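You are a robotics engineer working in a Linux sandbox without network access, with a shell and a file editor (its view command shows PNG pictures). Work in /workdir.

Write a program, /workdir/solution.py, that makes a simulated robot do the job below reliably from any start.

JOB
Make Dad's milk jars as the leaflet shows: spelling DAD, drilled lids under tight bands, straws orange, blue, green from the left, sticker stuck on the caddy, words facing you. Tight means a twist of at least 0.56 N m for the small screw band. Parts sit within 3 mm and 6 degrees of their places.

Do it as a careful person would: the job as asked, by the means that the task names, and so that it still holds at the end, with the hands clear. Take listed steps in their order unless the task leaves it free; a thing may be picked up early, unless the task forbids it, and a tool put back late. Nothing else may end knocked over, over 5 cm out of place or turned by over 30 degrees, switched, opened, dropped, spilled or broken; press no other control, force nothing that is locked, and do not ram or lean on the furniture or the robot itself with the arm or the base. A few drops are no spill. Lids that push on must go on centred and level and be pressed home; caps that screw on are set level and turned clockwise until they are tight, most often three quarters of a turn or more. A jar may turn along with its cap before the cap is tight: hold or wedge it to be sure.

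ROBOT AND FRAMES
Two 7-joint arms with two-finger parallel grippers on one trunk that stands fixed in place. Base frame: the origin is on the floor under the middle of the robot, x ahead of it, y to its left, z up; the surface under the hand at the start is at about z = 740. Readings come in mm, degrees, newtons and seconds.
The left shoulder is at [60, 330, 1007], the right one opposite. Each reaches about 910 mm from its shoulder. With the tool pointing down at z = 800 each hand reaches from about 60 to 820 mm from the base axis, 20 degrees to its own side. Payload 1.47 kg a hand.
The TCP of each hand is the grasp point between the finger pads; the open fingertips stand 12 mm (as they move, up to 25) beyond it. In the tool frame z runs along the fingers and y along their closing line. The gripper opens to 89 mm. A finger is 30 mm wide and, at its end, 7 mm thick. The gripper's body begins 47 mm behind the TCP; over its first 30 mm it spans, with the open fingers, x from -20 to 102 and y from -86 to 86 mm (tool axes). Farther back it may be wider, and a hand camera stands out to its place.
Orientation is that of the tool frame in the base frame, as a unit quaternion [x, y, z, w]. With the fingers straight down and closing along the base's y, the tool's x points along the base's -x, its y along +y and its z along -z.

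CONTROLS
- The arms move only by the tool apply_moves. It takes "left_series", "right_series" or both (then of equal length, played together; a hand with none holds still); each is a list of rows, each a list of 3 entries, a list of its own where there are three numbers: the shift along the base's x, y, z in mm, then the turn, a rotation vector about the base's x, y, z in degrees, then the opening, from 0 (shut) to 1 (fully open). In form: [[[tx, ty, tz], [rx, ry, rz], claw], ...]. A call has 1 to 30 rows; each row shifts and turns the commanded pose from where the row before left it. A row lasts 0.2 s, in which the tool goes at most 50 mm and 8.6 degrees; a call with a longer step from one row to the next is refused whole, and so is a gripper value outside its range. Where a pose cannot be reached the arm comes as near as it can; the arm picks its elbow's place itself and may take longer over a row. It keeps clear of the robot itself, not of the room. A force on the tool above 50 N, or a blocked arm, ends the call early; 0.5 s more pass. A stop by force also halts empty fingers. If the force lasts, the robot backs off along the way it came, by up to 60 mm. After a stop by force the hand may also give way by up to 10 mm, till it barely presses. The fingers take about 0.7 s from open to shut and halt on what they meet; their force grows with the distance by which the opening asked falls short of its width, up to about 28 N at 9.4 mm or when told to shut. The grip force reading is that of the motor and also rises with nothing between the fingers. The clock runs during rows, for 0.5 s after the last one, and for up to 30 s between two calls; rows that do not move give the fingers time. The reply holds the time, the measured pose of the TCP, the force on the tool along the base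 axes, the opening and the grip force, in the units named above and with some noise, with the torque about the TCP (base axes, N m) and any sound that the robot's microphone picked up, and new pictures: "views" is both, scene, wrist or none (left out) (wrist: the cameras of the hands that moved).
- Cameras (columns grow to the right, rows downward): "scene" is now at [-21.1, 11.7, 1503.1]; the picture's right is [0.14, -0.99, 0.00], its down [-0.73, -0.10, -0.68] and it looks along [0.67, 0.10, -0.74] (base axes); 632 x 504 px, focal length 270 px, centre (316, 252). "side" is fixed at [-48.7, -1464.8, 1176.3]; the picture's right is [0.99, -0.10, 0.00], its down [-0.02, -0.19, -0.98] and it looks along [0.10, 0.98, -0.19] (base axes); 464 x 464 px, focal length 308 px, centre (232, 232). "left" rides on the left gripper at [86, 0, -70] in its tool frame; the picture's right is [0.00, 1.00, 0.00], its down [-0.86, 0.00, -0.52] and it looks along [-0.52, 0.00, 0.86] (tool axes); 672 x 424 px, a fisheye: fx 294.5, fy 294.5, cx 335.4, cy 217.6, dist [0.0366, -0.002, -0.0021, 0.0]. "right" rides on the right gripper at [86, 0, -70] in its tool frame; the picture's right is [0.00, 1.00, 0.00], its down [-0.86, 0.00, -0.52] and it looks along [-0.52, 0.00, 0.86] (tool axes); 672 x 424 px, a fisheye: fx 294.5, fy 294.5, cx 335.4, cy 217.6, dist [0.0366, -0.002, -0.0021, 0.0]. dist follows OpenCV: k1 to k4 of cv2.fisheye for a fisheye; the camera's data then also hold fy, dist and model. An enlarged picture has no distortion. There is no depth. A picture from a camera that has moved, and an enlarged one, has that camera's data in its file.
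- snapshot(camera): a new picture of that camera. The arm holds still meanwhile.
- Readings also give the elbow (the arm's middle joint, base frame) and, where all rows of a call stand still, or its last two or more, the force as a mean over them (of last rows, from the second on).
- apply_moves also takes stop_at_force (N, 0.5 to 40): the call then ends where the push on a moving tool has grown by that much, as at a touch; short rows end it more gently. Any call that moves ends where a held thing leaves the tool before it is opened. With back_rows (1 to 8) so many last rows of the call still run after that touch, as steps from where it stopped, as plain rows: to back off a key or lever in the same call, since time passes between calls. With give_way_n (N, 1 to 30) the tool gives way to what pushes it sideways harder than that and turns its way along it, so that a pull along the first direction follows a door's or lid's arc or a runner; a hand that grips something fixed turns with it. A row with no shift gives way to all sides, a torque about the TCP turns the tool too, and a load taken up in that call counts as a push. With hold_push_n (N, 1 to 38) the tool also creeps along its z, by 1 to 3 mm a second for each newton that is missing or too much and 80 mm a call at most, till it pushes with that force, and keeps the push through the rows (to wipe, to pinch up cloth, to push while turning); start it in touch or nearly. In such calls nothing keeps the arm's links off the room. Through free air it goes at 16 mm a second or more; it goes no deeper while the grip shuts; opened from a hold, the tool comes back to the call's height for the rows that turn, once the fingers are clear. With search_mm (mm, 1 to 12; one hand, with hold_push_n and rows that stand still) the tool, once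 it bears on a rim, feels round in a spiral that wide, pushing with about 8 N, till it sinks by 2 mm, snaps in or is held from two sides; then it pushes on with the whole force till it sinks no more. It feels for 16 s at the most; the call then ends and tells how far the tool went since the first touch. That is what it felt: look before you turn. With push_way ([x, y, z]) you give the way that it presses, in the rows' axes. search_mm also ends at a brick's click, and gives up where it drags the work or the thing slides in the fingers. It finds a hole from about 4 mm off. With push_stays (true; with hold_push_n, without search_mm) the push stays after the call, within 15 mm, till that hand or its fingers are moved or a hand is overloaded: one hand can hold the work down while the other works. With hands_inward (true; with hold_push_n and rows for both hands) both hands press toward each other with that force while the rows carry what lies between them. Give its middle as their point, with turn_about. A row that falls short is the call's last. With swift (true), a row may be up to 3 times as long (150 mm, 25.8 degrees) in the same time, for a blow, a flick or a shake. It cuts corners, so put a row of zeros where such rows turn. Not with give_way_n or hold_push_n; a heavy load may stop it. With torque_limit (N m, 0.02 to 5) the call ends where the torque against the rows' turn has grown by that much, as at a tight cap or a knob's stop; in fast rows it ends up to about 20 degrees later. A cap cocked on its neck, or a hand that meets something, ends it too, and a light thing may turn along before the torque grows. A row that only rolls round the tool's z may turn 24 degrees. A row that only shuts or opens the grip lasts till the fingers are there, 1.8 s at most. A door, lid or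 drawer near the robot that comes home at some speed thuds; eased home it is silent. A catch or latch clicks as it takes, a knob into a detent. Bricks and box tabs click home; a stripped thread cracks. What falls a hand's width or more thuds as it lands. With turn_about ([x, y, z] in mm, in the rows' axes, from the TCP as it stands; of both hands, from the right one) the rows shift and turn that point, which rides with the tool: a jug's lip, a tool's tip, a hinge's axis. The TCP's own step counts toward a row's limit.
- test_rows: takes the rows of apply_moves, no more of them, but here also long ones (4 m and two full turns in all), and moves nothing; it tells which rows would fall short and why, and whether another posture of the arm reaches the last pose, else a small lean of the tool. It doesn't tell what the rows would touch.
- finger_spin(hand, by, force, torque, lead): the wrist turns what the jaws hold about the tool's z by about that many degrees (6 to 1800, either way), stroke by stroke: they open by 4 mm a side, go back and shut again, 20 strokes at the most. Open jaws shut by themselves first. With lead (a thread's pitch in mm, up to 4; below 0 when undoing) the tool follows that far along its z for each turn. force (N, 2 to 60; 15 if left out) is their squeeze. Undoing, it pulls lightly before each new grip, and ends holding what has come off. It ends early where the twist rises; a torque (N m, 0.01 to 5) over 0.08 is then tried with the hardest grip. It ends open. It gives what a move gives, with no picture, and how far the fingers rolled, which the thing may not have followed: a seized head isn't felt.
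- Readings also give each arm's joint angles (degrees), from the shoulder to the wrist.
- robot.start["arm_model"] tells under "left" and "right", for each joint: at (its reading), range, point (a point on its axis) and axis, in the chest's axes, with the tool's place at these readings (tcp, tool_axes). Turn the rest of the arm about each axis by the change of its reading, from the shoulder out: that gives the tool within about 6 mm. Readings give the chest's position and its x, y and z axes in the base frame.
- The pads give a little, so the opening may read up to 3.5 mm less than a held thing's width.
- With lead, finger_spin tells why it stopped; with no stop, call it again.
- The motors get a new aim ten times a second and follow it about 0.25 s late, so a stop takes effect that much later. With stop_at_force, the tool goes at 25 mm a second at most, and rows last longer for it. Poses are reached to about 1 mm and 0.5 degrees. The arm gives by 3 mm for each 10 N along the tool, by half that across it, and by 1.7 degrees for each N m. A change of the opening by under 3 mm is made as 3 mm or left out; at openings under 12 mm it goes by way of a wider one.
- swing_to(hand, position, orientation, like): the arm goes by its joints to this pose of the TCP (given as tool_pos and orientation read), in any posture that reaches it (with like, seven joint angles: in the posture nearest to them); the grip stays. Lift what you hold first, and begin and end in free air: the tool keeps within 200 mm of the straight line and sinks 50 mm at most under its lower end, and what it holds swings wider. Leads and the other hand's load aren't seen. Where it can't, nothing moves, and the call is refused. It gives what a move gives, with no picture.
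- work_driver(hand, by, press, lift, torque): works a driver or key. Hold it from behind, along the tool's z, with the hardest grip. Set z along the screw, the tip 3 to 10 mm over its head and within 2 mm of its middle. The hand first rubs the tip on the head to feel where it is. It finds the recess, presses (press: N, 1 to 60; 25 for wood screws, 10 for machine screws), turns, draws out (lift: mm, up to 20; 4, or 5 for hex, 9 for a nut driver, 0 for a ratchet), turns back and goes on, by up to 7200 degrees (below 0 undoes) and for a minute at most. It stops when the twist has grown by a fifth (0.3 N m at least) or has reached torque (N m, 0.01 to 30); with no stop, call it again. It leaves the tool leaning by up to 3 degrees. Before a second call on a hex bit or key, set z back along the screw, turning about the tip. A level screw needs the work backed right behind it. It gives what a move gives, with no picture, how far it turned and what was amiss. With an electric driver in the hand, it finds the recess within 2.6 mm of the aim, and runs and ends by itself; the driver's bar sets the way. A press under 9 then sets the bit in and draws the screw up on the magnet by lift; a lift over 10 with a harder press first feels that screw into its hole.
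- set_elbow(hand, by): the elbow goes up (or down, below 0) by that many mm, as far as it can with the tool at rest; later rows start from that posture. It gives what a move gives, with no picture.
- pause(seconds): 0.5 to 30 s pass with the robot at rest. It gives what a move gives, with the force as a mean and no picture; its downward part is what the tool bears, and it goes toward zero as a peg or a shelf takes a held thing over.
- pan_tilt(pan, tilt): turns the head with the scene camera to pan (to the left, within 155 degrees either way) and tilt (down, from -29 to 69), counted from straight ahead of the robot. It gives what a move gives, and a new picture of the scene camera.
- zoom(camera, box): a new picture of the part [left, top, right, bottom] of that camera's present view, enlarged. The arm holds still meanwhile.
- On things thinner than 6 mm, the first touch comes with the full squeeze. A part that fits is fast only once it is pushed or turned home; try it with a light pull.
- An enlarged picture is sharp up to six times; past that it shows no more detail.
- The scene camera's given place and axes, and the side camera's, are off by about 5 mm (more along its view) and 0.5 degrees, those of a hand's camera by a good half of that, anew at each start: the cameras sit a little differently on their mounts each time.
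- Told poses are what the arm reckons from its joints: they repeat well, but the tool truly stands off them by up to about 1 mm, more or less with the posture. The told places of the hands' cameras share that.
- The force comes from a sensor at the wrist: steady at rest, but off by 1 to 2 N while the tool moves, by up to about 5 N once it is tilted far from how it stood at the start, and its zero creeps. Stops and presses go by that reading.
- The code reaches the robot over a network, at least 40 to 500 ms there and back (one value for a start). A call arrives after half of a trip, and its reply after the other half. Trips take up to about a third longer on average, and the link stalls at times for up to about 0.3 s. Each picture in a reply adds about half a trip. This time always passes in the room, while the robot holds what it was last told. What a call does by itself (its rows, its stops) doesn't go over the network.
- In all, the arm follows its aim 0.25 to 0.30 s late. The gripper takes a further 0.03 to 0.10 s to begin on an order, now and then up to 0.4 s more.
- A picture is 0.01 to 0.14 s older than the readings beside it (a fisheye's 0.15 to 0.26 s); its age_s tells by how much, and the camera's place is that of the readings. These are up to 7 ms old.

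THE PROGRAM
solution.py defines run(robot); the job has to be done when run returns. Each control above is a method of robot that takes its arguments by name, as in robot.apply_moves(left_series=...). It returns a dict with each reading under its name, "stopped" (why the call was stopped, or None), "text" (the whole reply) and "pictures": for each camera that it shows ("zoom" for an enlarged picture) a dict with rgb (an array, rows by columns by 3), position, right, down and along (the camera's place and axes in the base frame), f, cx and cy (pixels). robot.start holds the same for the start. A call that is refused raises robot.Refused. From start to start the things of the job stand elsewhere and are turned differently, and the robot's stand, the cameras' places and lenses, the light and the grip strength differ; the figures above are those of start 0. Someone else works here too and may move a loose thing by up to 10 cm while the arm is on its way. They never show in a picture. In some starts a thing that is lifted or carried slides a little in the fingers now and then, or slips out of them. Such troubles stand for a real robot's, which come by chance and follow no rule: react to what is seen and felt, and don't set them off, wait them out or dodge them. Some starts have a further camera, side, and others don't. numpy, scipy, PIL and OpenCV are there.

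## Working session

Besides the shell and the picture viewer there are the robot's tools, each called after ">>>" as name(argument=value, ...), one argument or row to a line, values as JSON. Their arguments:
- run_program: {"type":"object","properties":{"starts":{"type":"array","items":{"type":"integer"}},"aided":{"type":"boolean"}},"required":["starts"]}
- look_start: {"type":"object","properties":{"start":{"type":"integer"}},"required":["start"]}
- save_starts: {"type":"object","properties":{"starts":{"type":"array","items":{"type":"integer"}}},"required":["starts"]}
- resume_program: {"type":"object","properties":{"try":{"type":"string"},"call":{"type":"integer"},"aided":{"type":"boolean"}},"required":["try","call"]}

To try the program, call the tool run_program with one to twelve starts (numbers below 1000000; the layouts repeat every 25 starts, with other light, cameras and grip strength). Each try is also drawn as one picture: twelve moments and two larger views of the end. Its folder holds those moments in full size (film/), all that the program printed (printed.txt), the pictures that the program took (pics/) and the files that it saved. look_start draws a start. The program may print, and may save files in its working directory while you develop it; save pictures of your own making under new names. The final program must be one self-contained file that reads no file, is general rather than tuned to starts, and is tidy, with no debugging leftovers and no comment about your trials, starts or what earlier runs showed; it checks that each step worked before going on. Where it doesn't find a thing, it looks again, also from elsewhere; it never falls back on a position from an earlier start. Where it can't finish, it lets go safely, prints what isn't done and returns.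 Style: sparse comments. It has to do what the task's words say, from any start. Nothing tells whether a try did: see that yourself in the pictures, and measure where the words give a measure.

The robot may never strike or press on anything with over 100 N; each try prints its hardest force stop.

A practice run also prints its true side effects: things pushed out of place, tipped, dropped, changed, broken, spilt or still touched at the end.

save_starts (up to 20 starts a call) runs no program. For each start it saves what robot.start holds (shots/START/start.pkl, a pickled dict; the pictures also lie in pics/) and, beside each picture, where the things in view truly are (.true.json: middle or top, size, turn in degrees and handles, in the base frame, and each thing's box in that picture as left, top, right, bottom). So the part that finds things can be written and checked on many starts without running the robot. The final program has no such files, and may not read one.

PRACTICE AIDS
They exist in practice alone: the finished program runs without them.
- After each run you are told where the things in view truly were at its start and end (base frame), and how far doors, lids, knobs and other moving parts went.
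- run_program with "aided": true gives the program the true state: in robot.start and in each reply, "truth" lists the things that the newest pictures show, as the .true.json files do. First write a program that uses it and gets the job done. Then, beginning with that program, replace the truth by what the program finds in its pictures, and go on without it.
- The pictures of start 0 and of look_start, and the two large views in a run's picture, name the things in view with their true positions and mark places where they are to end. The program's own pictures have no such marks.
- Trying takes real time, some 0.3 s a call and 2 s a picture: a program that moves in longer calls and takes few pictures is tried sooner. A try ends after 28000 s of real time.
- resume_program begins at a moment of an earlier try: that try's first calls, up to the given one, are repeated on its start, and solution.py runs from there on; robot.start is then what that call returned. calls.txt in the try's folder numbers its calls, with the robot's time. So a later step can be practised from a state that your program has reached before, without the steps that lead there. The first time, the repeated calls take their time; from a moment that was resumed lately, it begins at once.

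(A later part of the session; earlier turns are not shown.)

```bash
cd /workdir && cat src/30_job.py
```

```text
# ---------------------------------------------------------------- the job

HOME = np.array([428.0, -5.0, CADDY_TOP])
WORD = dict(zip(POCKETS, "DAD"))
STRAWS = dict(zip(POCKETS, ("orange", "blue", "green")))
MILK_TOP = POCKET_FLOOR + MILK_HEIGHT
LID_TOP = MILK_TOP + MOUTH + 2
STRAW_TOP = POCKET_FLOOR + 5 + STRAW_LENGTH
TIGHT = 0.56
CLEAR, SURE, FAINT = 0.55, 0.42, 0.25
TRIES = 7
# Each try takes a lid or a band from another side, as something may stand beside it.
GRIP_HEADINGS = (90, 90, 135, -135, 160, -150, 120)
OVERHEAD = 78.0
LANE = DECK - 12
# With its tail, the sticker's near edge bears as if it ran this much aslant.
ASLANT = -4.5
SIDEWAYS_POSTURE = [25.0, 47.0, -15.0, 151.0, 5.0, -82.0, 105.0]


class Held:
    """Grips a thing and keeps where it sits in the tool's frame."""

    def __init__(self, arm, kind, pos, width):
        self.arm, self.kind, self.width = arm, kind, width
        arm.rest()
        self.offset, self.frame = arm.rot.T @ (pos - arm.pos) * (1, 0, 1), arm.rot.T
        self.unloaded = arm.read("contact_force")[2]
        arm.grip(0)
        self.feel()

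    @property
    def pos(self):
        return self.arm.pos + self.arm.rot @ self.offset

    def feel(self):
        if abs(self.arm.gap - self.width) > 3:
            raise Trouble(f"the {self.kind.name} is not in the hand")

    def weight(self):
        self.arm.rest()
        return self.unloaded - self.arm.read("contact_force")[2]

    def level(self, heading):
        return turning(down(heading) @ self.frame[:, 2], UP) @ down(heading)

    def bring(self, pos, heading, within=0.3):
        """Brings the thing, level, exactly to a place."""
        rot = self.level(heading)
        self.arm.settle(pos - rot @ self.offset, rot, within, step=20)

    def lower(self, z, force):
        """Lowers the thing toward a height till it bears; gives the height that it came to."""
        self.arm.touch(self.arm.pos[2] + z - self.pos[2], force, 2)
        self.feel()
        return self.pos[2]

    def seat(self, mouth, heading, depth, spacing):
        """Lowers the thing this deep past a rim; where it meets the rim, it tries again a little aside."""
        for miss in range(24):
            if miss % 6 == 0:
                self.bring(mouth + 8 * UP, heading, 2)
                self.look()
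            self.bring(mouth + 3 * UP + spacing * np.sqrt(miss + (miss > 0)) * way(137.5 * miss), heading)
            if self.lower(mouth[2] - depth - 6, 3) < mouth[2] - 0.65 * depth:
                return
            self.arm.shift(3 * UP)
        raise Trouble(f"the {self.kind.name} doesn't go into its place")


class HeldJar(Held):
    """A jar hangs upright from the fingers, and can only slide down in them."""

    def look(self):
        self.feel()
        view = self.arm.look(self.pos, 50)
        score, now, _ = best(JAR.fit(view, self.pos - depth * UP, np.eye(3), (0.3, 0.3, 2, 0, 0, 0), 1.5)
                             for depth in range(-3, 16, 3))
        if score > FAINT and abs(now[2] - self.pos[2]) > 2:
            self.offset[2] += self.pos[2] - now[2]

    def weigh(self):
        if self.weight() < 0.6:
            raise Trouble("the jar has slipped")

    def carry(self, pos, heading):
        """Stops if the jar bumps or slips onto something."""
        self.weigh()
        for _ in range(5):
            stopped = self.arm.move(pos - down(heading) @ self.offset, down(heading), step=20, stop_at_force=2)
            self.weigh()
            self.look()
            if not stopped:
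                return
        raise Trouble("the jar catches on something")


class HeldRing(Held):
    """A lid or a band may shift and tilt in the fingers."""

    def __init__(self, arm, kind, pos, width):
        super().__init__(arm, kind, pos, width)
        score, seen, _ = kind.spot(arm.look(pos, kind.radius + 15), [self.pos], np.eye(3), 10, depth=0.5)
        if score < FAINT or apart(seen, self.pos) > 4:
            raise Trouble(f"the {kind.name} is not between the fingers")
        self.seen = arm.rot.T @ (seen - arm.pos)
        self.offset[1] = self.seen[1]

    def look(self):
        self.feel()
        arm, kind = self.arm, self.kind
        arm.rest()
        pos, rot = arm.pos + arm.rot @ self.seen, arm.rot @ self.frame
        view = arm.look(pos, kind.radius + 15)
        score, now, now_rot = kind.fit(view, pos, rot, (2, 2, 0, 0, 0, 0), 1.5)
        if score < SURE or np.linalg.norm(now - pos) > 1.5:
            guesses = [pos + depth * arm.rot[:, 2] for depth in (-3, 0, 3, 6, 10)]
            score, now, now_rot = best([(score + 0.03, now, now_rot), kind.spot(view, guesses, rot, 12, tilt=3)])
        if score < FAINT:
            raise Trouble(f"the {kind.name} has slid in the fingers")
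        slide = arm.rot.T @ (now - pos) * (1, 0, 1)
        if np.linalg.norm(slide) > 1.5:
            self.offset, self.seen, self.frame = self.offset + slide, self.seen + slide, arm.rot.T @ now_rot


class Job:
    def __init__(self, robot):
        self.link = Link(robot)
        self.left, self.right = Arm(self.link, "left"), Arm(self.link, "right")
        self.head = Head(self.link)
        self.caddy, self.caddy_pos, self.caddy_rot = CADDY, HOME, np.eye(3)
        self.leads = {}
        self.held = None
        self.filled = []
        self.filling = None
        self.steadied = False
        self.turned = 0.0
        self.tries = 0
        self.faults = []

    def steps(self):
        yield "checking the hands' cameras", self.calibrate
        yield "turning the caddy to the front", self.place_caddy
        yield "laying the sticker", self.lay_sticker
        yield "pressing the sticker on", self.press_sticker
        for number in range(len(POCKETS)):
            yield f"jar {number + 1}", self.place_jar
        for number, y in enumerate(POCKETS):
            yield f"lid {number + 1}", functools.partial(self.place_lid, y)
        for number, y in enumerate(POCKETS):
            yield f"band {number + 1}", functools.partial(self.place_band, y)
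            yield f"tightening band {number + 1}", functools.partial(self.tighten, y)
        yield "letting go of the caddy", self.leave_caddy
        for y in POCKETS[::-1]:
            yield f"the {STRAWS[y]} straw", functools.partial(self.place_straw, y)
        yield "the last look", self.inspect

    def attempt(self, name, step):
        for self.tries in range(TRIES):
            self.held = None
            try:
                step()
                return True
            except Trouble as trouble:
                print(f"{name}: {trouble}")
                self.let_go()
        return False

    def let_go(self, for_good=False):
        """Sets down what is held, but for a sticker or straw that is kept for the next try, and clears the hands."""
        self.steadied = False
        self.leads.clear()
        for arm in sorted((self.left, self.right), key=lambda arm: -arm.pos[2]):
            if for_good or not arm.holding:
                arm.kept = None
            with contextlib.suppress(Trouble):
                if arm.holding and arm.kept is None:
                    self.set_down(arm)
            if self.held and self.held.arm is arm:
                self.leads[self.held.kind] = [(1.0, at(self.held.pos, self.held.kind.heights[0]), np.eye(3))]
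            with contextlib.suppress(Trouble):
                arm.shift(15 * UP, rows=3)
                arm.rise(935)
            with contextlib.suppress(Trouble):
                arm.park()

    def set_down(self, arm):
        """A lid or a band goes beside the caddy, unless it is at its jar already."""
        at_jar = 872 if self.held and self.held.kind is BAND else 890
        if arm is self.right and arm.pos[2] > at_jar and self.over_caddy(arm.pos, 40):
            arm.rise(897)
            arm.move(self.on_caddy(DECK, -200, 897), step=30)
        arm.touch(TABLE + 15, 3)
        arm.grip(arm.gap + 16)

    # ------------------------------------------------------------ finding things

    def on_caddy(self, x, y, z):
        return at(self.caddy_pos + self.caddy_rot @ (x, y, 0), z)

    def over_caddy(self, pos, margin=0):
        return bool(np.all(np.abs(self.caddy_rot.T @ (pos - self.caddy_pos))[:2] < np.add((66, 115), margin)))

    def overview(self, arm=None, x=590.0):
        """Pictures of the whole top, by the head or else by a hand."""
        for y in (330, 0, -330):
            middle = np.array([x, y, 780.0])
            if arm is None:
                yield self.head.look(middle, 260), middle
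            elif y * arm.sign >= 0:
                arm.swing(np.array([470.0, y, 1050.0]), down(0))
                yield arm.look(), middle

    def survey(self, kind, *eye):
        """Likely places for things of a kind, the likeliest first."""
        hits = []
        for hit in ranked(hit for view, middle in self.overview(*eye) for hit in kind.scan(view, middle)):
            if hit[0] > SURE and all(apart(hit[1], other[1]) > 50 for other in hits):
                hits.append(hit)
        return hits

    def see(self, arm, kind, guesses, reach, rot=np.eye(3), tilt=0, least=FAINT):
        view = arm.look(guesses[0], kind.radius + reach + 5)
        score, pos, rot = kind.spot(view, guesses, rot, reach, tilt)
        if score < least:
            raise Trouble(f"the {kind.name} is not where it was")
        return pos, rot

    def confirm(self, arm, kind, pos, rot=np.eye(3), least=FAINT):
        """Measures a thing again, which must not have moved far."""
        now, rot = self.see(arm, kind, [pos], 10, rot, least=least)
        if apart(now, pos) > 6:
            raise Trouble(f"the {kind.name} has moved")
        return now, rot

    def confirm_caddy(self, arm, least=CLEAR):
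        self.caddy_pos, self.caddy_rot = self.confirm(arm, CADDY, self.caddy_pos, self.caddy_rot, least)

    def look_down(self, arm, kind, guess, heading, z, least=SURE, heights=()):
        """Measures a thing from straight above, where its height doesn't matter."""
        for _ in range(2):
            arm.move(arm.within_reach(at(guess - OVERHEAD * way(heading), z)), down(heading))
            guesses = [guess] + [at(guess, height) for height in heights]
            before, (guess, _) = guess, self.see(arm, kind, guesses, 25, least=least)
            if apart(before, guess) < 6:
                break
        return guess

    def find(self, arm, kind, examine):
        """Follows leads, the nearest first, till one bears examining; looks for new ones, at last from elsewhere."""
        for eye in (None, (None, 590.0), (None, 510.0), (arm, 590.0)):
            if eye:
                arm.park()
                hits = [hit for hit in self.survey(kind, *eye) if not self.placed(hit[1])]
                sure = [hit for hit in hits[:3] if hit[0] > 0.73 * hits[0][0]]
                self.leads[kind] = sorted(sure, key=lambda hit: hit[1][0]) + hits[len(sure):4]
            while self.leads.get(kind):
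                _, pos, rot = self.leads[kind].pop(0)
                if np.linalg.norm(arm.within_reach(at(pos, 780)) - at(pos, 780)) < 40:
                    with contextlib.suppress(Trouble):
                        return examine(pos, rot)
        raise Trouble(f"no {kind.name} was found")

    def placed(self, pos):
        """Whether a lead, taken from afar at the height of the trays, points at the filled caddy."""
        return any(apart(pos, self.on_caddy(POCKET_ROW + 35, y, 0)) < 60 for y in self.filled)

    def measure_caddy(self, arm, heading, reach=10):
        arm.move(arm.within_reach(at(self.on_caddy(DECK, 0, 0) + 30 * way(heading), 928)), down(heading))
        self.caddy_pos, self.caddy_rot = self.see(arm, self.caddy, [self.caddy_pos], reach, self.caddy_rot, least=SURE)

    def survey_caddy(self):
        """Finds the caddy anew, roughly."""
        self.left.park()
        self.right.park()
        hits = self.survey(self.caddy) or self.survey(self.caddy, self.left) or self.survey(self.caddy, self.right)
        if not hits:
            raise Trouble("the caddy was not found")
        _, self.caddy_pos, self.caddy_rot = hits[0]

    def visit_caddy(self, arm):
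        """Brings an empty hand over the caddy and measures it, wherever it has gone."""
        self.survey_caddy()
        heading = yaw(self.caddy_rot) + 90
        arm.swing(arm.within_reach(self.on_caddy(DECK, 0, 960)), down(heading))
        arm.grip(FULL_GAP)
        for reach in (85, 10):
            self.measure_caddy(arm, heading, reach)

    # ------------------------------------------------------------ the steps

    def calibrate(self):
        """The fingertips tell how each camera sits on its hand."""
        for arm in (self.left, self.right):
            place = np.array([390.0, (400.0 + 25 * self.tries) * arm.sign, 830.0])
            arm.swing(at(place, 950), down(90 * arm.sign))
            arm.move(place, gap=60)
            arm.shift(rows=2)
            score, error = find_fingers(arm.look(arm.pos + 5 * arm.rot[:, 2], 55), arm.pos, arm.rot, arm.gap)
            if score < SURE:
                raise Trouble(f"the {arm.name} camera doesn't show the fingers")
            arm.lens_error -= arm.rot.T @ error
            arm.rise(950)

    def place_caddy(self):
        self.survey_caddy()
        goal = HOME + DECK * way(0)
        arm = self.left if self.on_caddy(DECK, 0, 0)[1] > 0 else self.right
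        side = arm.easier_side(self.caddy_pos, yaw(self.caddy_rot), goal, 0)
        arm.swing(arm.within_reach(self.on_caddy(DECK, 0, 950)), down(yaw(self.caddy_rot) + side))
        arm.grip(84)
        self.measure_caddy(arm, yaw(self.caddy_rot) + side, 35)
        arm.settle(self.on_caddy(DECK, 0, 820), down(yaw(self.caddy_rot) + side), 1.5)
        self.confirm_caddy(arm)
        if arm.touch(CADDY_TOP + 4, 6) or abs(arm.grip(0) - 64) > 3:
            arm.grip(84)
            raise Trouble("the fingers missed the caddy's deck")
        arm.rise(CADDY_TOP + 24, step=10)
        arm.move([goal[0], arm.pos[1], arm.pos[2]], step=30)
        arm.move(at(goal, arm.pos[2]), down(side), step=30)
        arm.touch(CADDY_TOP - 4, 5)
        arm.grip(84)
        arm.rise(860)
        self.caddy_pos, self.caddy_rot = HOME, np.eye(3)
        self.measure_caddy(arm, side, 20)
        if apart(self.caddy_pos, HOME) > 12 or abs(yaw(self.caddy_rot)) > 2.5:
            raise Trouble("the caddy stands askew")
        arm.park()

    def peel_sticker(self):
        """The right hand pinches the sticker's free edge; the left holds its tray down."""
        left, right = self.left, self.right

        def examine(pos, rot):
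            right.swing(at(pos - 60 * way(0), 940), down(-90))
            right.move(at(pos, 880), gap=FULL_GAP)
            return self.see(right, STICKER, [pos], 35, rot, least=SURE)

        pos, rot = self.find(right, STICKER, examine)
        ahead, aside = rot[:, 1], -rot[:, 0]
        sideways = leaning(azimuth(ahead), 68, -90)
        right.move(at(pos - 70 * way(0), 990), gap=24)
< truncated lines 345-441 >
...elf.caddy = CADDY_WITH_STICKER

    def milk_heights(self, pos):
        floors = (POCKET_FLOOR, CADDY_TOP) if self.over_caddy(pos) else (TRAY, TABLE)
        return [floor + MILK_HEIGHT for floor in floors]

    def examine_jar(self, pos, _):
        """Goes round a jar till its label shows; gives its place, its frame and its pocket."""
        arm = self.left
        if arm.pos[2] > 950 or apart(arm.pos, pos) > 150:
            arm.rise(900)
            arm.swing(arm.within_reach(at(pos - 40 * way(0), 960)), down(arm.bearing(pos) + 150))
        for turn in (160, 70, -20, -110, 115, 25, -65, -155):
            heading, heights = arm.bearing(pos) + turn, self.milk_heights(pos)
            arm.move(arm.within_reach(at(pos + 15 * way(heading), max(heights) + 80)), down(heading), gap=FULL_GAP)
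            view = arm.look(pos, 85)
            score, seen, _ = JAR.spot(view, [at(pos, z) for z in heights], np.eye(3), 50)
            if score < CLEAR:
                seen = self.look_down(arm, JAR_FROM_ABOVE, at(pos, seen[2]), heading, arm.pos[2], heights=heights)
            pos = seen
            if any(apart(pos, self.on_caddy(POCKET_ROW, y, 0)) < 30 for y in self.filled):
                break
            score, letter, rot = read_label(view, pos)
            free = [y for y in POCKETS[::-1] if WORD[y] == letter and y not in self.filled]
            if score > CLEAR and free and abs(wrap(yaw(rot) - azimuth(view.origin - pos))) < 47:
                others = [np.abs(rot.T @ (lead[1] - pos))[:2] for lead in self.leads[JAR]]
                if self.tries < 2 and any(np.all(other < (100, 55)) for other in others):
                    raise Trouble("another jar stands in the fingers' way")
                return pos, rot, free[0]
        raise Trouble("no jar with a label that is wanted")

    def jar_at(self, y, heading):
        return self.look_down(self.left, JAR_FROM_ABOVE, self.on_caddy(POCKET_ROW, y, MILK_TOP), heading, 890)

    def next_jar(self):
        """A failed try may have left its jar at the pocket."""
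        if self.tries:
            self.visit_caddy(self.left)
        if self.filling is not None:
            y, self.filling = self.filling, None
            with contextlib.suppress(Trouble):
                return self.jar_at(y, yaw(self.caddy_rot) + 90), self.caddy_rot @ rz(180), y
        return self.find(self.left, JAR, self.examine_jar)

    def place_jar(self):
        arm = self.left
        pos, rot, y = self.next_jar()
        front = yaw(self.caddy_rot) + 180
        side = arm.easier_side(pos, yaw(rot), self.on_caddy(POCKET_ROW, y, 0), front)
        pos = self.look_down(arm, JAR_FROM_ABOVE, pos, yaw(rot) + side, pos[2] + 80)
        pos[2] = min(self.milk_heights(pos), key=lambda z: abs(z - pos[2]))
        arm.settle(pos + 70 * UP, down(yaw(rot) + side), gap=69)
        self.confirm(arm, JAR, pos)
        if arm.touch(pos[2] + 11, 5):
            raise Trouble("the fingers met the jar")
        jar = self.held = HeldJar(arm, JAR, pos, 54.3)

        # The jar goes low over the table and the deck, so that a slip does no harm.
        low, hover = max(pos[2], TRAY + MILK_HEIGHT + 8) + 10, CADDY_TOP + MILK_HEIGHT + 8
        beside, before = self.on_caddy(LANE, 190, hover), self.on_caddy(LANE, y, hover)
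        clear = np.array([min(pos[0], 440.0), max(pos[1], beside[1]), 0])
        if any(self.over_caddy(point, 36) for point in np.linspace(pos, clear, 20)):
            low = max(low, hover)
        jar.bring(at(pos, low), yaw(rot) + side, 2)
        if not self.over_caddy(pos):
            jar.carry(at(clear, low), yaw(rot) + side)
            jar.carry(at(beside, low), front + side)
            jar.carry(beside, front + side)
        jar.carry(before, front + side)
        self.filling = y
        try:
            self.confirm_caddy(arm, SURE)
            heading = yaw(self.caddy_rot) + 180 + side
            jar.carry(self.on_caddy(POCKET_ROW, y, hover), heading)
            jar.seat(self.on_caddy(POCKET_ROW, y, CADDY_TOP + MILK_HEIGHT), heading, CADDY_TOP - POCKET_FLOOR, 0.8)
        except Trouble:
            for point in (at(jar.pos, hover), before, beside):
                jar.carry(point, front + side)
            raise
        arm.grip(70)
        arm.rise(890)
        if apart(self.jar_at(y, heading), self.on_caddy(POCKET_ROW, y, 0)) > 5:
            raise Trouble("the jar doesn't stand in its pocket")
        self.filled.append(y)
        self.filling = None
        if len(self.filled) == len(POCKETS):
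            arm.park()

    def fetch(self, kind, width, reach_down):
        """Takes a lid or a band and brings it beside the jars."""
        arm = self.right
        heading = GRIP_HEADINGS[self.tries]

        def examine(pos, _):
            if arm.pos[2] > 950:
                arm.swing(arm.within_reach(at(pos - 50 * way(0), 930)), down(heading))
            arm.move(arm.within_reach(at(pos - 35 * way(heading), 890)), down(heading), gap=FULL_GAP)
            pos, _ = self.see(arm, kind, [at(pos, z) for z in kind.heights], 40, least=CLEAR)
            pos = self.look_down(arm, kind, pos, heading, 890 if self.over_caddy(pos, 100) else 809)
            return at(pos, min(kind.heights, key=lambda z: abs(z - pos[2])))

        pos = self.find(arm, kind, examine)
        held = self.take(kind, pos, heading, width, reach_down)
        arm.rise(arm.pos[2] + 20, step=10)
        arm.rise(822)
        if not self.over_caddy(pos, 100):
            arm.move(self.on_caddy(POCKET_ROW, -200, arm.pos[2]), down(90), step=30)
        held.feel()
        return held

    def retake(self, kind, width, reach_down, y, heights):
        """Grips a lid or a band that a failed try has left on its jar, if there is one."""
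        arm = self.right
        if arm.pos[2] > 950:
            arm.swing(self.on_caddy(POCKET_ROW, y - OVERHEAD, 930), down(90))
        try:
            pos = self.look_down(arm, kind, self.on_caddy(POCKET_ROW, y, np.mean(heights)), 90, 897, CLEAR)
        except Trouble:
            return None
        return self.take(kind, at(pos, np.clip(pos[2], *heights)), 90, width, reach_down)

    def take(self, kind, pos, heading, width, reach_down):
        """The fingertips go this far under the top; for a lid that lies flat, they feel their way down."""
        arm = self.right
        flat = pos[2] - LID_DEPTH in (TABLE, TRAY, CADDY_TOP)
        grip = pos + (tip_length(width + 14) - LID_DEPTH if flat else tip_length(width) - reach_down) * UP
        arm.settle(grip + 25 * UP, down(heading), 0.5, gap=width + 14)
        if arm.touch(grip[2] - 5 * flat, 3, 2 if flat else 4) and arm.pos[2] > grip[2] + 2:
            raise Trouble(f"the fingers met something beside the {kind.name}")
        self.held = HeldRing(arm, kind, pos, width)
        return self.held

    def place_lid(self, y):
        arm = self.right
        lid = None
        if self.tries:
            self.visit_caddy(arm)
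            lid = self.retake(LID, 46.8, 4, y, (LID_TOP, LID_TOP))
        lid = lid or self.fetch(LID, 46.8, 5)
        arm.rise(897)
        milk = self.look_down(arm, JAR_FROM_ABOVE, self.on_caddy(POCKET_ROW, y, MILK_TOP), 90, 897)
        for _ in range(3):
            lid.look()
            lid.bring(at(milk, LID_TOP + 8), 90)
            lid.lower(LID_TOP - 5, 2)
            arm.grip(62)
            self.held = None
            arm.rise(890)
            pos = self.look_down(arm, LID, at(milk, LID_TOP), 90, 897)
            if apart(pos, milk) < 1.1:
                return
            lid = self.take(LID, at(pos, LID_TOP), 90, 46.8, 4)
            arm.rise(arm.pos[2] + 10, step=5)
        raise Trouble("the lid doesn't sit on the middle of its jar")

    def steady_caddy(self):
        """The left hand leans on the caddy's corner, so that it doesn't turn with a band."""
        if self.steadied:
            return
        arm = self.left
        self.visit_caddy(arm)
        slanted = leaning(yaw(self.caddy_rot) - 85, 55, 90)
        corner = self.on_caddy(-48, 101, CADDY_TOP + 6) - tip_length(0) * slanted[:, 2]
        arm.move(corner + (0, 150, 130), down(5), gap=0)
        arm.move(corner + (0, 100, 80), slanted)
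        arm.settle(corner + 12 * UP, slanted, 1)
        if not arm.touch(corner[2] - 12, 2, 3):
            raise Trouble("the left hand missed the caddy")
        arm.press(26, 0.25, push_stays=True)
        self.steadied = True

    def place_band(self, y):
        arm = self.right
        self.steady_caddy()
        self.turned = 0.0
        band = self.tries and self.retake(BAND, 51.2, 10.7, y, (LID_TOP + 4, LID_TOP + BAND_DEPTH))
        if band:
            # A band that has caught the thread lifts its jar.
            arm.rise(arm.pos[2] + 8, step=4)
            if band.weight() > 1.2:
                band.lower(LID_TOP, 3)
                return
        band = band or self.fetch(BAND, 51.2, 10.7)
        arm.rise(897)
        lid = self.look_down(arm, LID, self.on_caddy(POCKET_ROW, y, LID_TOP), 90, 897)
        band.seat(at(lid, LID_TOP + BAND_DEPTH), 90, 7.5, 0.4)

    def tighten(self, y):
        arm = self.right
        if self.tries:
            self.steady_caddy()
            band = self.retake(BAND, 51.2, 10.7, y, (LID_TOP, LID_TOP + 8))
            if band is None:
                raise Trouble("the band doesn't show on its jar")
            band.lower(LID_TOP - 2, 3)
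        try:
            rolled, twist = arm.spin(720, 0.8)
            self.turned += rolled
            if twist and self.turned < 200:
                self.turned -= arm.spin(-self.turned - 30, 0.8)[0]
                raise Trouble("the band jammed on its thread")
            if twist < TIGHT:
                raise Trouble("the band isn't tight")
            # The jar turns with the band as far as its pocket lets it: then back to the middle of its play.
            slack = arm.read("torque")[2]
            arm.grip(0)
            for _ in range(14):
                arm.shift(turn=-1.5)
                if arm.read("torque")[2] - slack > 0.3:
                    break
            arm.shift(turn=7.2, rows=2)
        finally:
            arm.grip(66)
            self.held = None
        arm.rise(900)

    def leave_caddy(self):
        if self.steadied:
            self.let_go()
        self.visit_caddy(self.right)
        self.right.park()

    def take_straw(self, colour):
        """Draws a straw from its holder and keeps where its lower end is in the tool's frame."""
        arm = self.left
        slanted = leaning(-45, 15, 180)
        to_tips = tip_length(7) * slanted[:, 2]
        for eye in (None, None, arm):
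            arm.park()
            score, top = best(search_straw(view, at(middle, 900), 115, colour, 240, 2.0)
                              for view, middle in self.overview(eye))
            if score > 0.13:
                break
        else:
            raise Trouble(f"no {colour} straw was found")
        arm.swing(at(top - 140 * way(0), 990), down(135))
        views = []
        for offset in (25 * way(135) + 55 * way(225), 10 * way(135)):
            arm.move(top + offset + 16 * UP - to_tips, slanted, gap=FULL_GAP)
            views.append(arm.look(top - 50 * UP, 85))
            score, top = search_straw(views[-1], top, 115, colour, 45, 1.0)
            if score < 0.13:
                raise Trouble(f"the {colour} straw is not where it was")
        score, grip, axis = straw_axis(views, top - 20 * UP, -85, 10)
        if score < SURE or apart(grip, top) > 15:
            raise Trouble(f"the {colour} straw doesn't show clearly")
        arm.settle(grip + 32 * UP - to_tips, slanted, 1, gap=30)
        if arm.move(grip - to_tips, step=5, stop_at_force=3) or abs(arm.grip(0) - 6.8) > 2:
            arm.grip(30)
            raise Trouble(f"the fingers missed the {colour} straw")
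        arm.kept = arm.rot.T @ (grip - (STRAW_LENGTH - 20) * axis - arm.pos)
        arm.move(arm.pos + 45 * axis, step=10)
        arm.move(arm.pos + (-90, 0, 60), step=25)

    def place_straw(self, y):
        arm = self.left
        if self.tries:
            self.leave_caddy()
            if arm.kept is None and self.straw_stands(y):
                return
        if arm.kept is None:
            self.take_straw(STRAWS[y])
        slanted = leaning(-80, 15, 180)
        hole = self.on_caddy(POCKET_ROW, y, LID_TOP)
        arm.move(self.on_caddy(POCKET_ROW, 200, LID_TOP + 25) - slanted @ arm.kept, slanted, step=30)
        arm.move(hole + 22 * UP - slanted @ arm.kept, step=30)
        for _ in range(8):
            hole, place, axis = self.sight_straw(hole)
            turn = turning(axis, UP)
            arm.settle(hole + turn @ (arm.pos - place), turn @ arm.rot, 0.4, arm.rot.T @ (place - arm.pos))
            if apart(hole, place) < 1.5 and angle_between(axis, UP) < 1.5:
                above = arm.pos
                if not (arm.touch(above[2] - 14, 1.5) or arm.touch(above[2] - 32, 1.5, 1.5)):
                    break
                arm.move(above)
        else:
            raise Trouble("the straw doesn't go into the hole")
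        if not arm.touch(above[2] - 104, 1.5):
            arm.touch(above[2] - 126, 1.5, 1.5)
        arm.kept = None
        arm.grip(30)
        arm.rise(arm.pos[2] + 45)
        if not self.straw_stands(y):
            raise Trouble("the straw doesn't stand in its jar")

    def sight_straw(self, hole):
        """The hole, where the straw points at its height and the straw's direction, as the hand and the head see them."""
        if not self.left.holding:
            raise Trouble("the straw is not in the hand")
        views = [self.left.look(hole + 30 * UP, 60), self.head.look(hole + 45 * UP, 85)]
        for view in views:
            score, seen, _ = SHUT_TOP.spot(view, [hole + UP], np.eye(3), 25, depth=0)
            if score < FAINT:
                raise Trouble("the lid's hole doesn't show")
            _, seen, _ = fit(HOLE, [view], seen - UP, np.eye(3), (0.5, 0.5, 0, 0, 0, 0), 0.5)
            if view is views[0]:
                hole = seen
            view.origin += hole - seen
        score, place, axis = straw_axis(views, hole, 28, 95)
        if score < SURE:
            raise Trouble("the straw doesn't show in the hand")
        return hole, place, axis

    def straw_stands(self, y):
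        top = self.on_caddy(POCKET_ROW, y, STRAW_TOP)
        return search_straw(self.head.look(top - 30 * UP, 85), top, 40, STRAWS[y], 20, 1.0)[0] > 0.15

    def inspect(self):
        self.left.park()
        self.right.park()
        for y in POCKETS:
            if not self.straw_stands(y):
                self.faults.append(f"the {STRAWS[y]} straw doesn't stand in its jar")


def run(robot):
    job = Job(robot)
    steps = list(job.steps())
    while steps and job.attempt(*steps[0]):
        steps.pop(0)
    if steps:
        job.let_go(for_good=True)
    for undone in job.faults + [name for name, _ in steps]:
        print("Not done:", undone)
```

```bash
cd /workdir && sed -n 340,445p src/30_job.py
```

```text
        pos, rot = self.find(right, STICKER, examine)
        ahead, aside = rot[:, 1], -rot[:, 0]
        sideways = leaning(azimuth(ahead), 68, -90)
        right.move(at(pos - 70 * way(0), 990), gap=24)
        right.swing(at(pos - 90 * ahead, 925), sideways, SIDEWAYS_POSTURE)
        right.move(pos - 80 * ahead + 5 * aside + 55 * UP)
        pos, rot = self.confirm(right, STICKER, pos, rot)

        slanted = leaning(azimuth(ahead) - 65, 35, 0)
        on_tray = at(pos + 6 * ahead + 71 * aside, TRAY + 8.6) - tip_length(0) * slanted[:, 2]
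        left.swing(np.array([450.0, pos[1] + 330, 950.0]), down(-65))
        left.move(on_tray + 80 * UP, slanted, gap=0)
        left.settle(on_tray + 10 * UP, slanted, 1.5)
        if not left.touch(on_tray[2] - 10, 4, 3) or left.pos[2] > on_tray[2] + 4:
            raise Trouble("the left hand missed the tray")
        left.press(18, 0.35, push_stays=True)

        pos, rot = self.confirm(right, STICKER, pos, rot)
        ahead, aside = rot[:, 1], -rot[:, 0]
        sideways = leaning(azimuth(ahead) + ASLANT, 68, -90)
        pinch = at(pos - 8.7 * ahead + 4.5 * aside, 787.5) - tip_length(0) * sideways[:, 2]
        right.settle(pinch - 20 * ahead, sideways)
        if right.move(pinch, step=4, stop_at_force=5) and np.linalg.norm(right.pos - pinch) > 3:
            right.move(pinch - 30 * ahead)
            raise Trouble("the fingers met the sticker's block")
        right.rest()
        right.kept = right.rot.T @ (pos - right.pos), right.rot.T @ rot
        right.grip(0)
        right.shift(14 * UP, rows=7)
        right.shift(26 * UP, rows=5)
        left.let_up()
        left.rise(860)
        left.move([450.0, max(200.0, left.pos[1]), 950.0], down(-30))

    def lay_sticker(self):
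        """The far edge goes down first, a little short; the left fingers keep the sticker from following the right ones."""
        left, right = self.left, self.right
        if self.tries:
            self.visit_caddy(left)
            left.park()
        if right.kept is None:
            self.peel_sticker()
        offset, frame = right.kept
        sideways = leaning(yaw(self.caddy_rot) + ASLANT, 68, -90)
        right.move(self.on_caddy(DECK, 0, 830) - sideways @ offset, sideways, step=25)
        right.move(self.on_caddy(DECK, 0, 795) - sideways @ offset, step=25)
        left.move(self.on_caddy(0, 0, 900), down(yaw(self.caddy_rot)), gap=FULL_GAP)
        self.confirm_caddy(left)
        for clearance in (4, 4, 1.5, 1.5, 1.5):
            right.rest()
            pos, rot = self.see(left, STICKER, [right.pos + right.rot @ offset], 10, right.rot @ frame, 4, SURE)
            offset, frame = right.rot.T @ (pos - right.pos), right.rot.T @ rot
            turn = turning(rot[:, 0], -self.caddy_rot[:, 1])
            far_edge, goal = pos + 18 * rot[:, 1], self.on_caddy(DECK + 18.6, 0, CADDY_TOP + 0.5)
            if apart(far_edge, goal) < 0.6 and angle_between(rot[:, 0], -self.caddy_rot[:, 1]) < 0.7 and clearance < 2:
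                break
            right.settle(goal + clearance * UP + turn @ (right.pos - far_edge), turn @ right.rot, 0.4)
        right.settle(at(right.pos, right.pos[2] + goal[2] - (right.pos + right.rot @ (offset + 18 * frame[:, 1]))[2]),
                     right.rot, 0.4)

        near_edge = right.pos + right.rot @ (offset - 17.7 * frame[:, 1])
        near_edge += self.caddy_rot[:, 1] * (self.caddy_rot[:, 1] @ (right.pos - near_edge))
        behind = leaning(yaw(self.caddy_rot) + 180 + ASLANT, 32, 180)
        stop = near_edge + (9 - tip_length(39)) * behind[:, 2] - 15 * behind[:, 0]
        left.move(stop - 50 * behind[:, 2] - 4 * behind[:, 0], behind, gap=39)
        left.settle(stop - 22 * behind[:, 2] - 4 * behind[:, 0], behind)
        left.move(stop - 4 * behind[:, 0], step=4, stop_at_force=3)
        left.move(stop + 1.5 * behind[:, 0], step=0.5, stop_at_force=1)
        left.shift(-1.2 * behind[:, 0], rows=3)

        right.opening, right.kept = 6, None
        right.shift(2 * UP, rows=2)
        right.shift(rows=3)
        right.shift(-15 * right.rot[:, 2], rows=15)
        right.shift(-6 * self.caddy_rot[:, 0], rows=3)
        left.shift(-6 * behind[:, 0], rows=2)
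        left.shift(-20 * behind[:, 2], rows=2)
        left.move(self.on_caddy(30, 60, 930), down(0))
        right.move(right.pos + (0, 0, 30))
        right.move(self.on_caddy(10, -130, 925))
        right.park()

    def press_sticker(self):
        left = self.left
        if self.tries:
            self.visit_caddy(left)
        heading = yaw(self.caddy_rot)
        left.move(self.on_caddy(DECK, 0, 820), down(heading), gap=0)
        for y in (0, 28, -28):
            left.move(self.on_caddy(DECK, y, 806))
            if not left.touch(790, 3, 3):
                raise Trouble("the caddy's deck is not under the fingers")
            left.press(25, 0.25)
            left.let_up()
        left.move(self.on_caddy(0, 0, 900), gap=FULL_GAP)
        self.confirm_caddy(left)
        place = self.on_caddy(DECK, 0, CADDY_TOP + 0.5)
        pos, rot = self.see(left, STICKER, [place], 15, self.caddy_rot @ rz(-90))
        if apart(pos, place) > 3 or angle_between(rot[:, 1], self.caddy_rot[:, 0]) > 6:
            self.faults.append(f"the sticker is stuck {apart(pos, place):.0f} mm off its place")
        self.caddy = CADDY_WITH_STICKER

    def milk_heights(self, pos):
        floors = (POCKET_FLOOR, CADDY_TOP) if self.over_caddy(pos) else (TRAY, TABLE)
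        return [floor + MILK_HEIGHT for floor in floors]
```

```bash
cd /workdir && cat src/10_core.py
```

```text
"""Makes Dad's milk jars: caddy, sticker, jars, lids, bands and straws, in the leaflet's order."""
import contextlib
import functools
import re

import cv2
import numpy as np
from scipy.spatial.transform import Rotation

UP = np.array([0.0, 0.0, 1.0])
FULL_GAP = 88.8
TABLE = 740.0
TRAY = 746.0


class Trouble(Exception):
    """A step did not go as it should."""


# ---------------------------------------------------------------- geometry

def rz(angle):
    return Rotation.from_euler("z", angle, degrees=True).as_matrix()


def ry(angle):
    return Rotation.from_euler("y", angle, degrees=True).as_matrix()


def wrap(angle):
    return (angle + 180.0) % 360.0 - 180.0


def way(angle):
    return rz(angle)[:, 0]


def azimuth(vector):
    return float(np.degrees(np.arctan2(vector[1], vector[0])))


def yaw(rot):
    return azimuth(rot[:, 0])


def unit(vector):
    return vector / np.linalg.norm(vector)


def angle_between(a, b):
    return float(np.degrees(np.arctan2(np.linalg.norm(np.cross(a, b)), a @ b)))


def turning(a, b):
    """The least turn that takes one direction into another."""
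    return Rotation.align_vectors([b], [a])[0].as_matrix()


def at(point, z):
    return np.array([point[0], point[1], z], float)


def apart(a, b):
    return float(np.hypot(a[0] - b[0], a[1] - b[1]))


def down(heading):
    """Fingers straight down, the hand's camera on the side of this heading."""
    return rz(heading) @ np.diag([1.0, -1.0, -1.0])


def leaning(toward, lean, roll):
    """Fingers leaning toward a heading; roll 0 has the camera on top, 90 on the left."""
    return rz(toward) @ ry(-lean) @ down(roll)


def tip_length(gap):
    """How far the fingertips stand beyond the TCP."""
    return np.sqrt(55.0 ** 2 - (gap / 2 - 8.935) ** 2) - 30.04


# ---------------------------------------------------------------- cameras

class View:
    """A picture with the camera that took it."""

    def __init__(self, picture):
        self.image = cv2.GaussianBlur(np.log(picture["rgb"].astype(np.float32) + 12), (0, 0), 0.8)
        self.origin = np.array(picture["position"], float)
        self.axes = np.array([picture[key] for key in ("right", "down", "along")], float).T
        self.f = picture["f"]
        self.centre = np.array([picture["cx"], picture["cy"]])
        self.dist = picture["dist"] if picture.get("model") == "fisheye" else None

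    def project(self, points):
        local = (np.asarray(points, float) - self.origin) @ self.axes
        flat, depth = local[..., :2], local[..., 2:]
        if self.dist is None:
            return self.centre + self.f * flat / np.maximum(depth, 1e-3)
        radius = np.linalg.norm(flat, axis=-1, keepdims=True) + 1e-9
        angle = np.arctan2(radius, depth)
        bent = angle * (1 + sum(k * angle ** (2 * i + 2) for i, k in enumerate(self.dist)))
        return self.centre + self.f * flat * bent / radius

    def sample(self, pixels):
        """Log colours at rows of pixels; not a number outside the picture."""
        return cv2.remap(self.image, pixels.astype(np.float32), None, cv2.INTER_LINEAR, borderValue=(np.nan,) * 3)

    def pixel_size(self, point):
        return float(np.linalg.norm(point - self.origin) / self.f)

    def box(self, middle, radius):
        """The part of the picture that shows a ball of this radius."""
        x, y = self.project(middle)
        half = radius / self.pixel_size(middle)
        height, width = self.image.shape[:2]
        x, y = np.clip(x, 10, width - 10), np.clip(y, 10, height - 10)
        return [float(v) for v in (max(0, x - half), max(0, y - half), min(width, x + half), min(height, y + half))]


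# ---------------------------------------------------------------- the robot

class Link:
    """Calls the robot and keeps its newest readings."""

    def __init__(self, robot):
        self.robot = robot
        self.state = robot.start

    def call(self, control, **arguments):
        try:
            reply = getattr(self.robot, control)(**arguments)
        except self.robot.Refused as refusal:
            raise Trouble(f"{control} was refused: {refusal}")
        if "left_tool_pos" in reply:
            self.state = reply
        return reply

    def picture(self, camera, box=None):
        if box is None:
            return View(self.call("snapshot", camera=camera)["pictures"][camera])
        return View(self.call("zoom", camera=camera, box=box)["pictures"]["zoom"])


class Head:
    def __init__(self, link):
        self.link = link
        self.whole = View(link.call("pan_tilt", pan=0, tilt=50)["pictures"]["scene"])

    def look(self, middle, radius):
        return self.link.picture("scene", self.whole.box(middle, radius))


class Arm:
    def __init__(self, link, name):
        self.link, self.name = link, name
        self.sign = 1 if name == "left" else -1
        self.shoulder = np.array([60.0, 330.0 * self.sign, 1007.0])
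        self.opening = min(self.gap, FULL_GAP)
        self.kept = None
        self.arrive()
        self.lens = link.picture(name)
        self.lens.origin = self.rot.T @ (self.lens.origin - self.pos)
        self.lens.axes = self.rot.T @ self.lens.axes
        self.lens_error = np.zeros(3)

    def read(self, key):
        return np.array(self.link.state[f"{self.name}_{key}"], float)

    @property
    def gap(self):
        return float(self.read("finger_gap"))

    @property
    def holding(self):
        return self.opening == 0 and self.gap > 0.2

    def near(self, pos, rot, distance, angle):
        turn = np.degrees(Rotation.from_matrix(rot @ self.rot.T).magnitude())
        return np.linalg.norm(pos - self.pos) < distance and turn < angle

    def arrive(self, *aim):
        """Takes the pose from the readings. They waver after a move, so an aim that they bear out tells more."""
        self.pos, self.rot = self.read("tool_pos"), Rotation.from_quat(self.read("orientation")).as_matrix()
        self.rested = False
        if aim and self.near(*aim, 2, 1):
            self.pos, self.rot = aim

    def rest(self):
        if not self.rested:
            self.link.call("pause", seconds=0.5)
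            self.arrive()
            self.rested = True

    def bearing(self, point):
        return azimuth(point - self.shoulder)

    def easier_side(self, start, start_yaw, goal, goal_yaw):
        """The heading, as counted from a thing's own, that turns the wrist least when the thing is carried."""
        def cost(side):
            first, last = wrap(start_yaw + side - self.bearing(start)), wrap(goal_yaw + side - self.bearing(goal))
            return abs(first - last) + 1000 * (max(abs(first), abs(last)) > 155)

        return min((90, -90), key=cost)

    def within_reach(self, point):
        """The point, drawn toward the shoulder as far as a hand that points down needs it."""
        out = at(point - self.shoulder, 0)
        limit = 68.0 + np.sqrt(648.0 ** 2 - (point[2] - 760.0) ** 2)
        return point - out * max(0.0, 1 - limit / np.linalg.norm(out))

    def look(self, middle=None, radius=None):
        self.rest()
        box = None if middle is None else self.lens.box(self.rot.T @ (middle - self.pos), radius)
        view = self.link.picture(self.name, box)
        view.origin += self.rot @ self.lens_error
        return view

    def play(self, shifts, turns, **options):
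        """Runs rows; tells whether they were stopped."""
        rows = [[list(map(float, s)), list(map(float, t)), self.opening / FULL_GAP] for s, t in zip(shifts, turns)]
        for first in range(0, len(rows), 30):
            if self.link.call("apply_moves", **{f"{self.name}_series": rows[first:first + 30]}, **options)["stopped"]:
                self.arrive()
                return True
        rot = self.rot
        for turn in Rotation.from_rotvec(turns, degrees=True).as_matrix():
            rot = turn @ rot
        self.arrive(self.pos + np.sum(shifts, axis=0), rot)
        return False

    def shift(self, by=(0, 0, 0), turn=0.0, rows=1, **options):
        return self.play([np.array(by) / rows] * rows, [UP * turn / rows] * rows, **options)

    def grip(self, gap):
        self.opening = float(np.clip(gap, 0, FULL_GAP))
        self.shift()
        return self.gap

    def move(self, pos=None, rot=None, gap=None, step=45.0, **options):
        """Goes straight to a pose, easing in and out; tells whether a stop that was asked for ended the move."""
        pos = self.pos if pos is None else np.asarray(pos, float)
        rot = self.rot if rot is None else rot
        self.opening = self.opening if gap is None else gap
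        change = rot @ self.rot.T
        spin = np.degrees(np.arctan2(change[1, 0] - change[0, 1], change[0, 0] + change[1, 1]))
        wrist = self.read("joint angles")[6] + self.sign * (spin - self.bearing(pos) + self.bearing(self.pos))
        if abs(spin) > 45 and abs(wrist) > 180:
            spin -= 360 * np.sign(spin)
        tilt = Rotation.from_matrix(rz(-spin) @ change).as_rotvec()
        rows = max(np.linalg.norm(pos - self.pos) / step, (abs(spin) + np.degrees(np.linalg.norm(tilt))) / 8)
        share = np.linspace(0, 1, max(1, int(np.ceil(rows * 1.5))) + 1)
        share = share * share * (3 - 2 * share)
        path = Rotation.from_rotvec(np.outer(share, UP * np.radians(spin))) * Rotation.from_rotvec(np.outer(share, tilt))
        turns = (path[1:] * path[:-1].inv()).as_rotvec(degrees=True)
        if self.play(np.outer(np.diff(share), pos - self.pos), turns, **options):
            if "stop_at_force" in options:
                return True
            raise Trouble(f"the {self.name} hand was stopped: {self.link.state['stopped']}")
        if not options and not self.near(pos, rot, 2, 1):
            self.rest()
            if 2 < np.linalg.norm(pos - self.pos) < 25:
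                self.shift(pos - self.pos)
        self.check_pose(pos, rot)
        return False

    def check_pose(self, pos, rot):
        if not self.near(pos, rot, 6, 4):
            raise Trouble(f"the {self.name} hand did not reach {np.round(pos)}")

    def settle(self, pos, rot, within=0.6, point=(0, 0, 0), **options):
        """Moves, then works off what the joints' friction has left at a point of the tool."""
        self.move(pos, rot, **options)
        for _ in range(3):
            self.rest()
            error = pos - self.pos + (rot - self.rot) @ point
            if np.linalg.norm(error * (1, 1, 0.5)) < within:
                break
            self.shift(error)

    def touch(self, z, force, step=5.0):
        """Goes straight down to a height; tells whether something stopped it."""
        return self.move(at(self.pos, z), step=step, stop_at_force=force)

    def rise(self, z, step=45.0):
        if z > self.pos[2]:
            self.move(at(self.pos, z), step=step)

    def press(self, force, slant, **options):
        """Pushes down; the slant toward the shoulder offsets the sideways give of the arm."""
        push_way = -slant * way(self.bearing(self.pos)) - UP
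        self.shift(rows=8, hold_push_n=force, push_way=push_way.tolist(), **options)

    def let_up(self):
        """Ends a push, under which the arm has given way."""
        self.shift(22 * UP, rows=3)
        self.rest()

    def spin(self, by, torque):
        """Screws what is between the fingers; gives how far they rolled and the twist that stopped them."""
        reply = self.link.call("finger_spin", hand=self.name, by=by, force=20, torque=torque, lead=4 if by > 0 else -4)
        self.opening = self.gap
        self.arrive()
        rolled = re.search(r"fingers rolled: -?([\d.]+)", reply["text"])
        slipped = re.search(r"at about ([\d.]+) N m", reply["text"])
        twist = float(slipped[1]) if slipped else torque * ("torque asked for" in reply["text"])
        return float(rolled[1]) if rolled else 0.0, twist

    def swing(self, pos, rot, like=None):
        """Goes by the joints to a pose, in the arm's plain posture unless another is given."""
        bearing = self.bearing(pos)
        like = like or [-self.sign * bearing, 10.0, 0.0, 110.0, 0.0, 60.0, self.sign * wrap(yaw(rot) - bearing)]
        self.link.call("swing_to", hand=self.name, position=pos.tolist(), like=like,
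                       orientation=Rotation.from_matrix(rot).as_quat().tolist())
        self.arrive(pos, rot)
        self.check_pose(pos, rot)

    def park(self):
        place = np.array([300.0, 500.0 * self.sign, 1000.0])
        if self.kept is not None:
            self.move([450.0, 280.0 * self.sign, self.pos[2]], step=30)
        elif np.linalg.norm(place - self.pos) > 6:
            self.swing(place, down(90 * self.sign))
```

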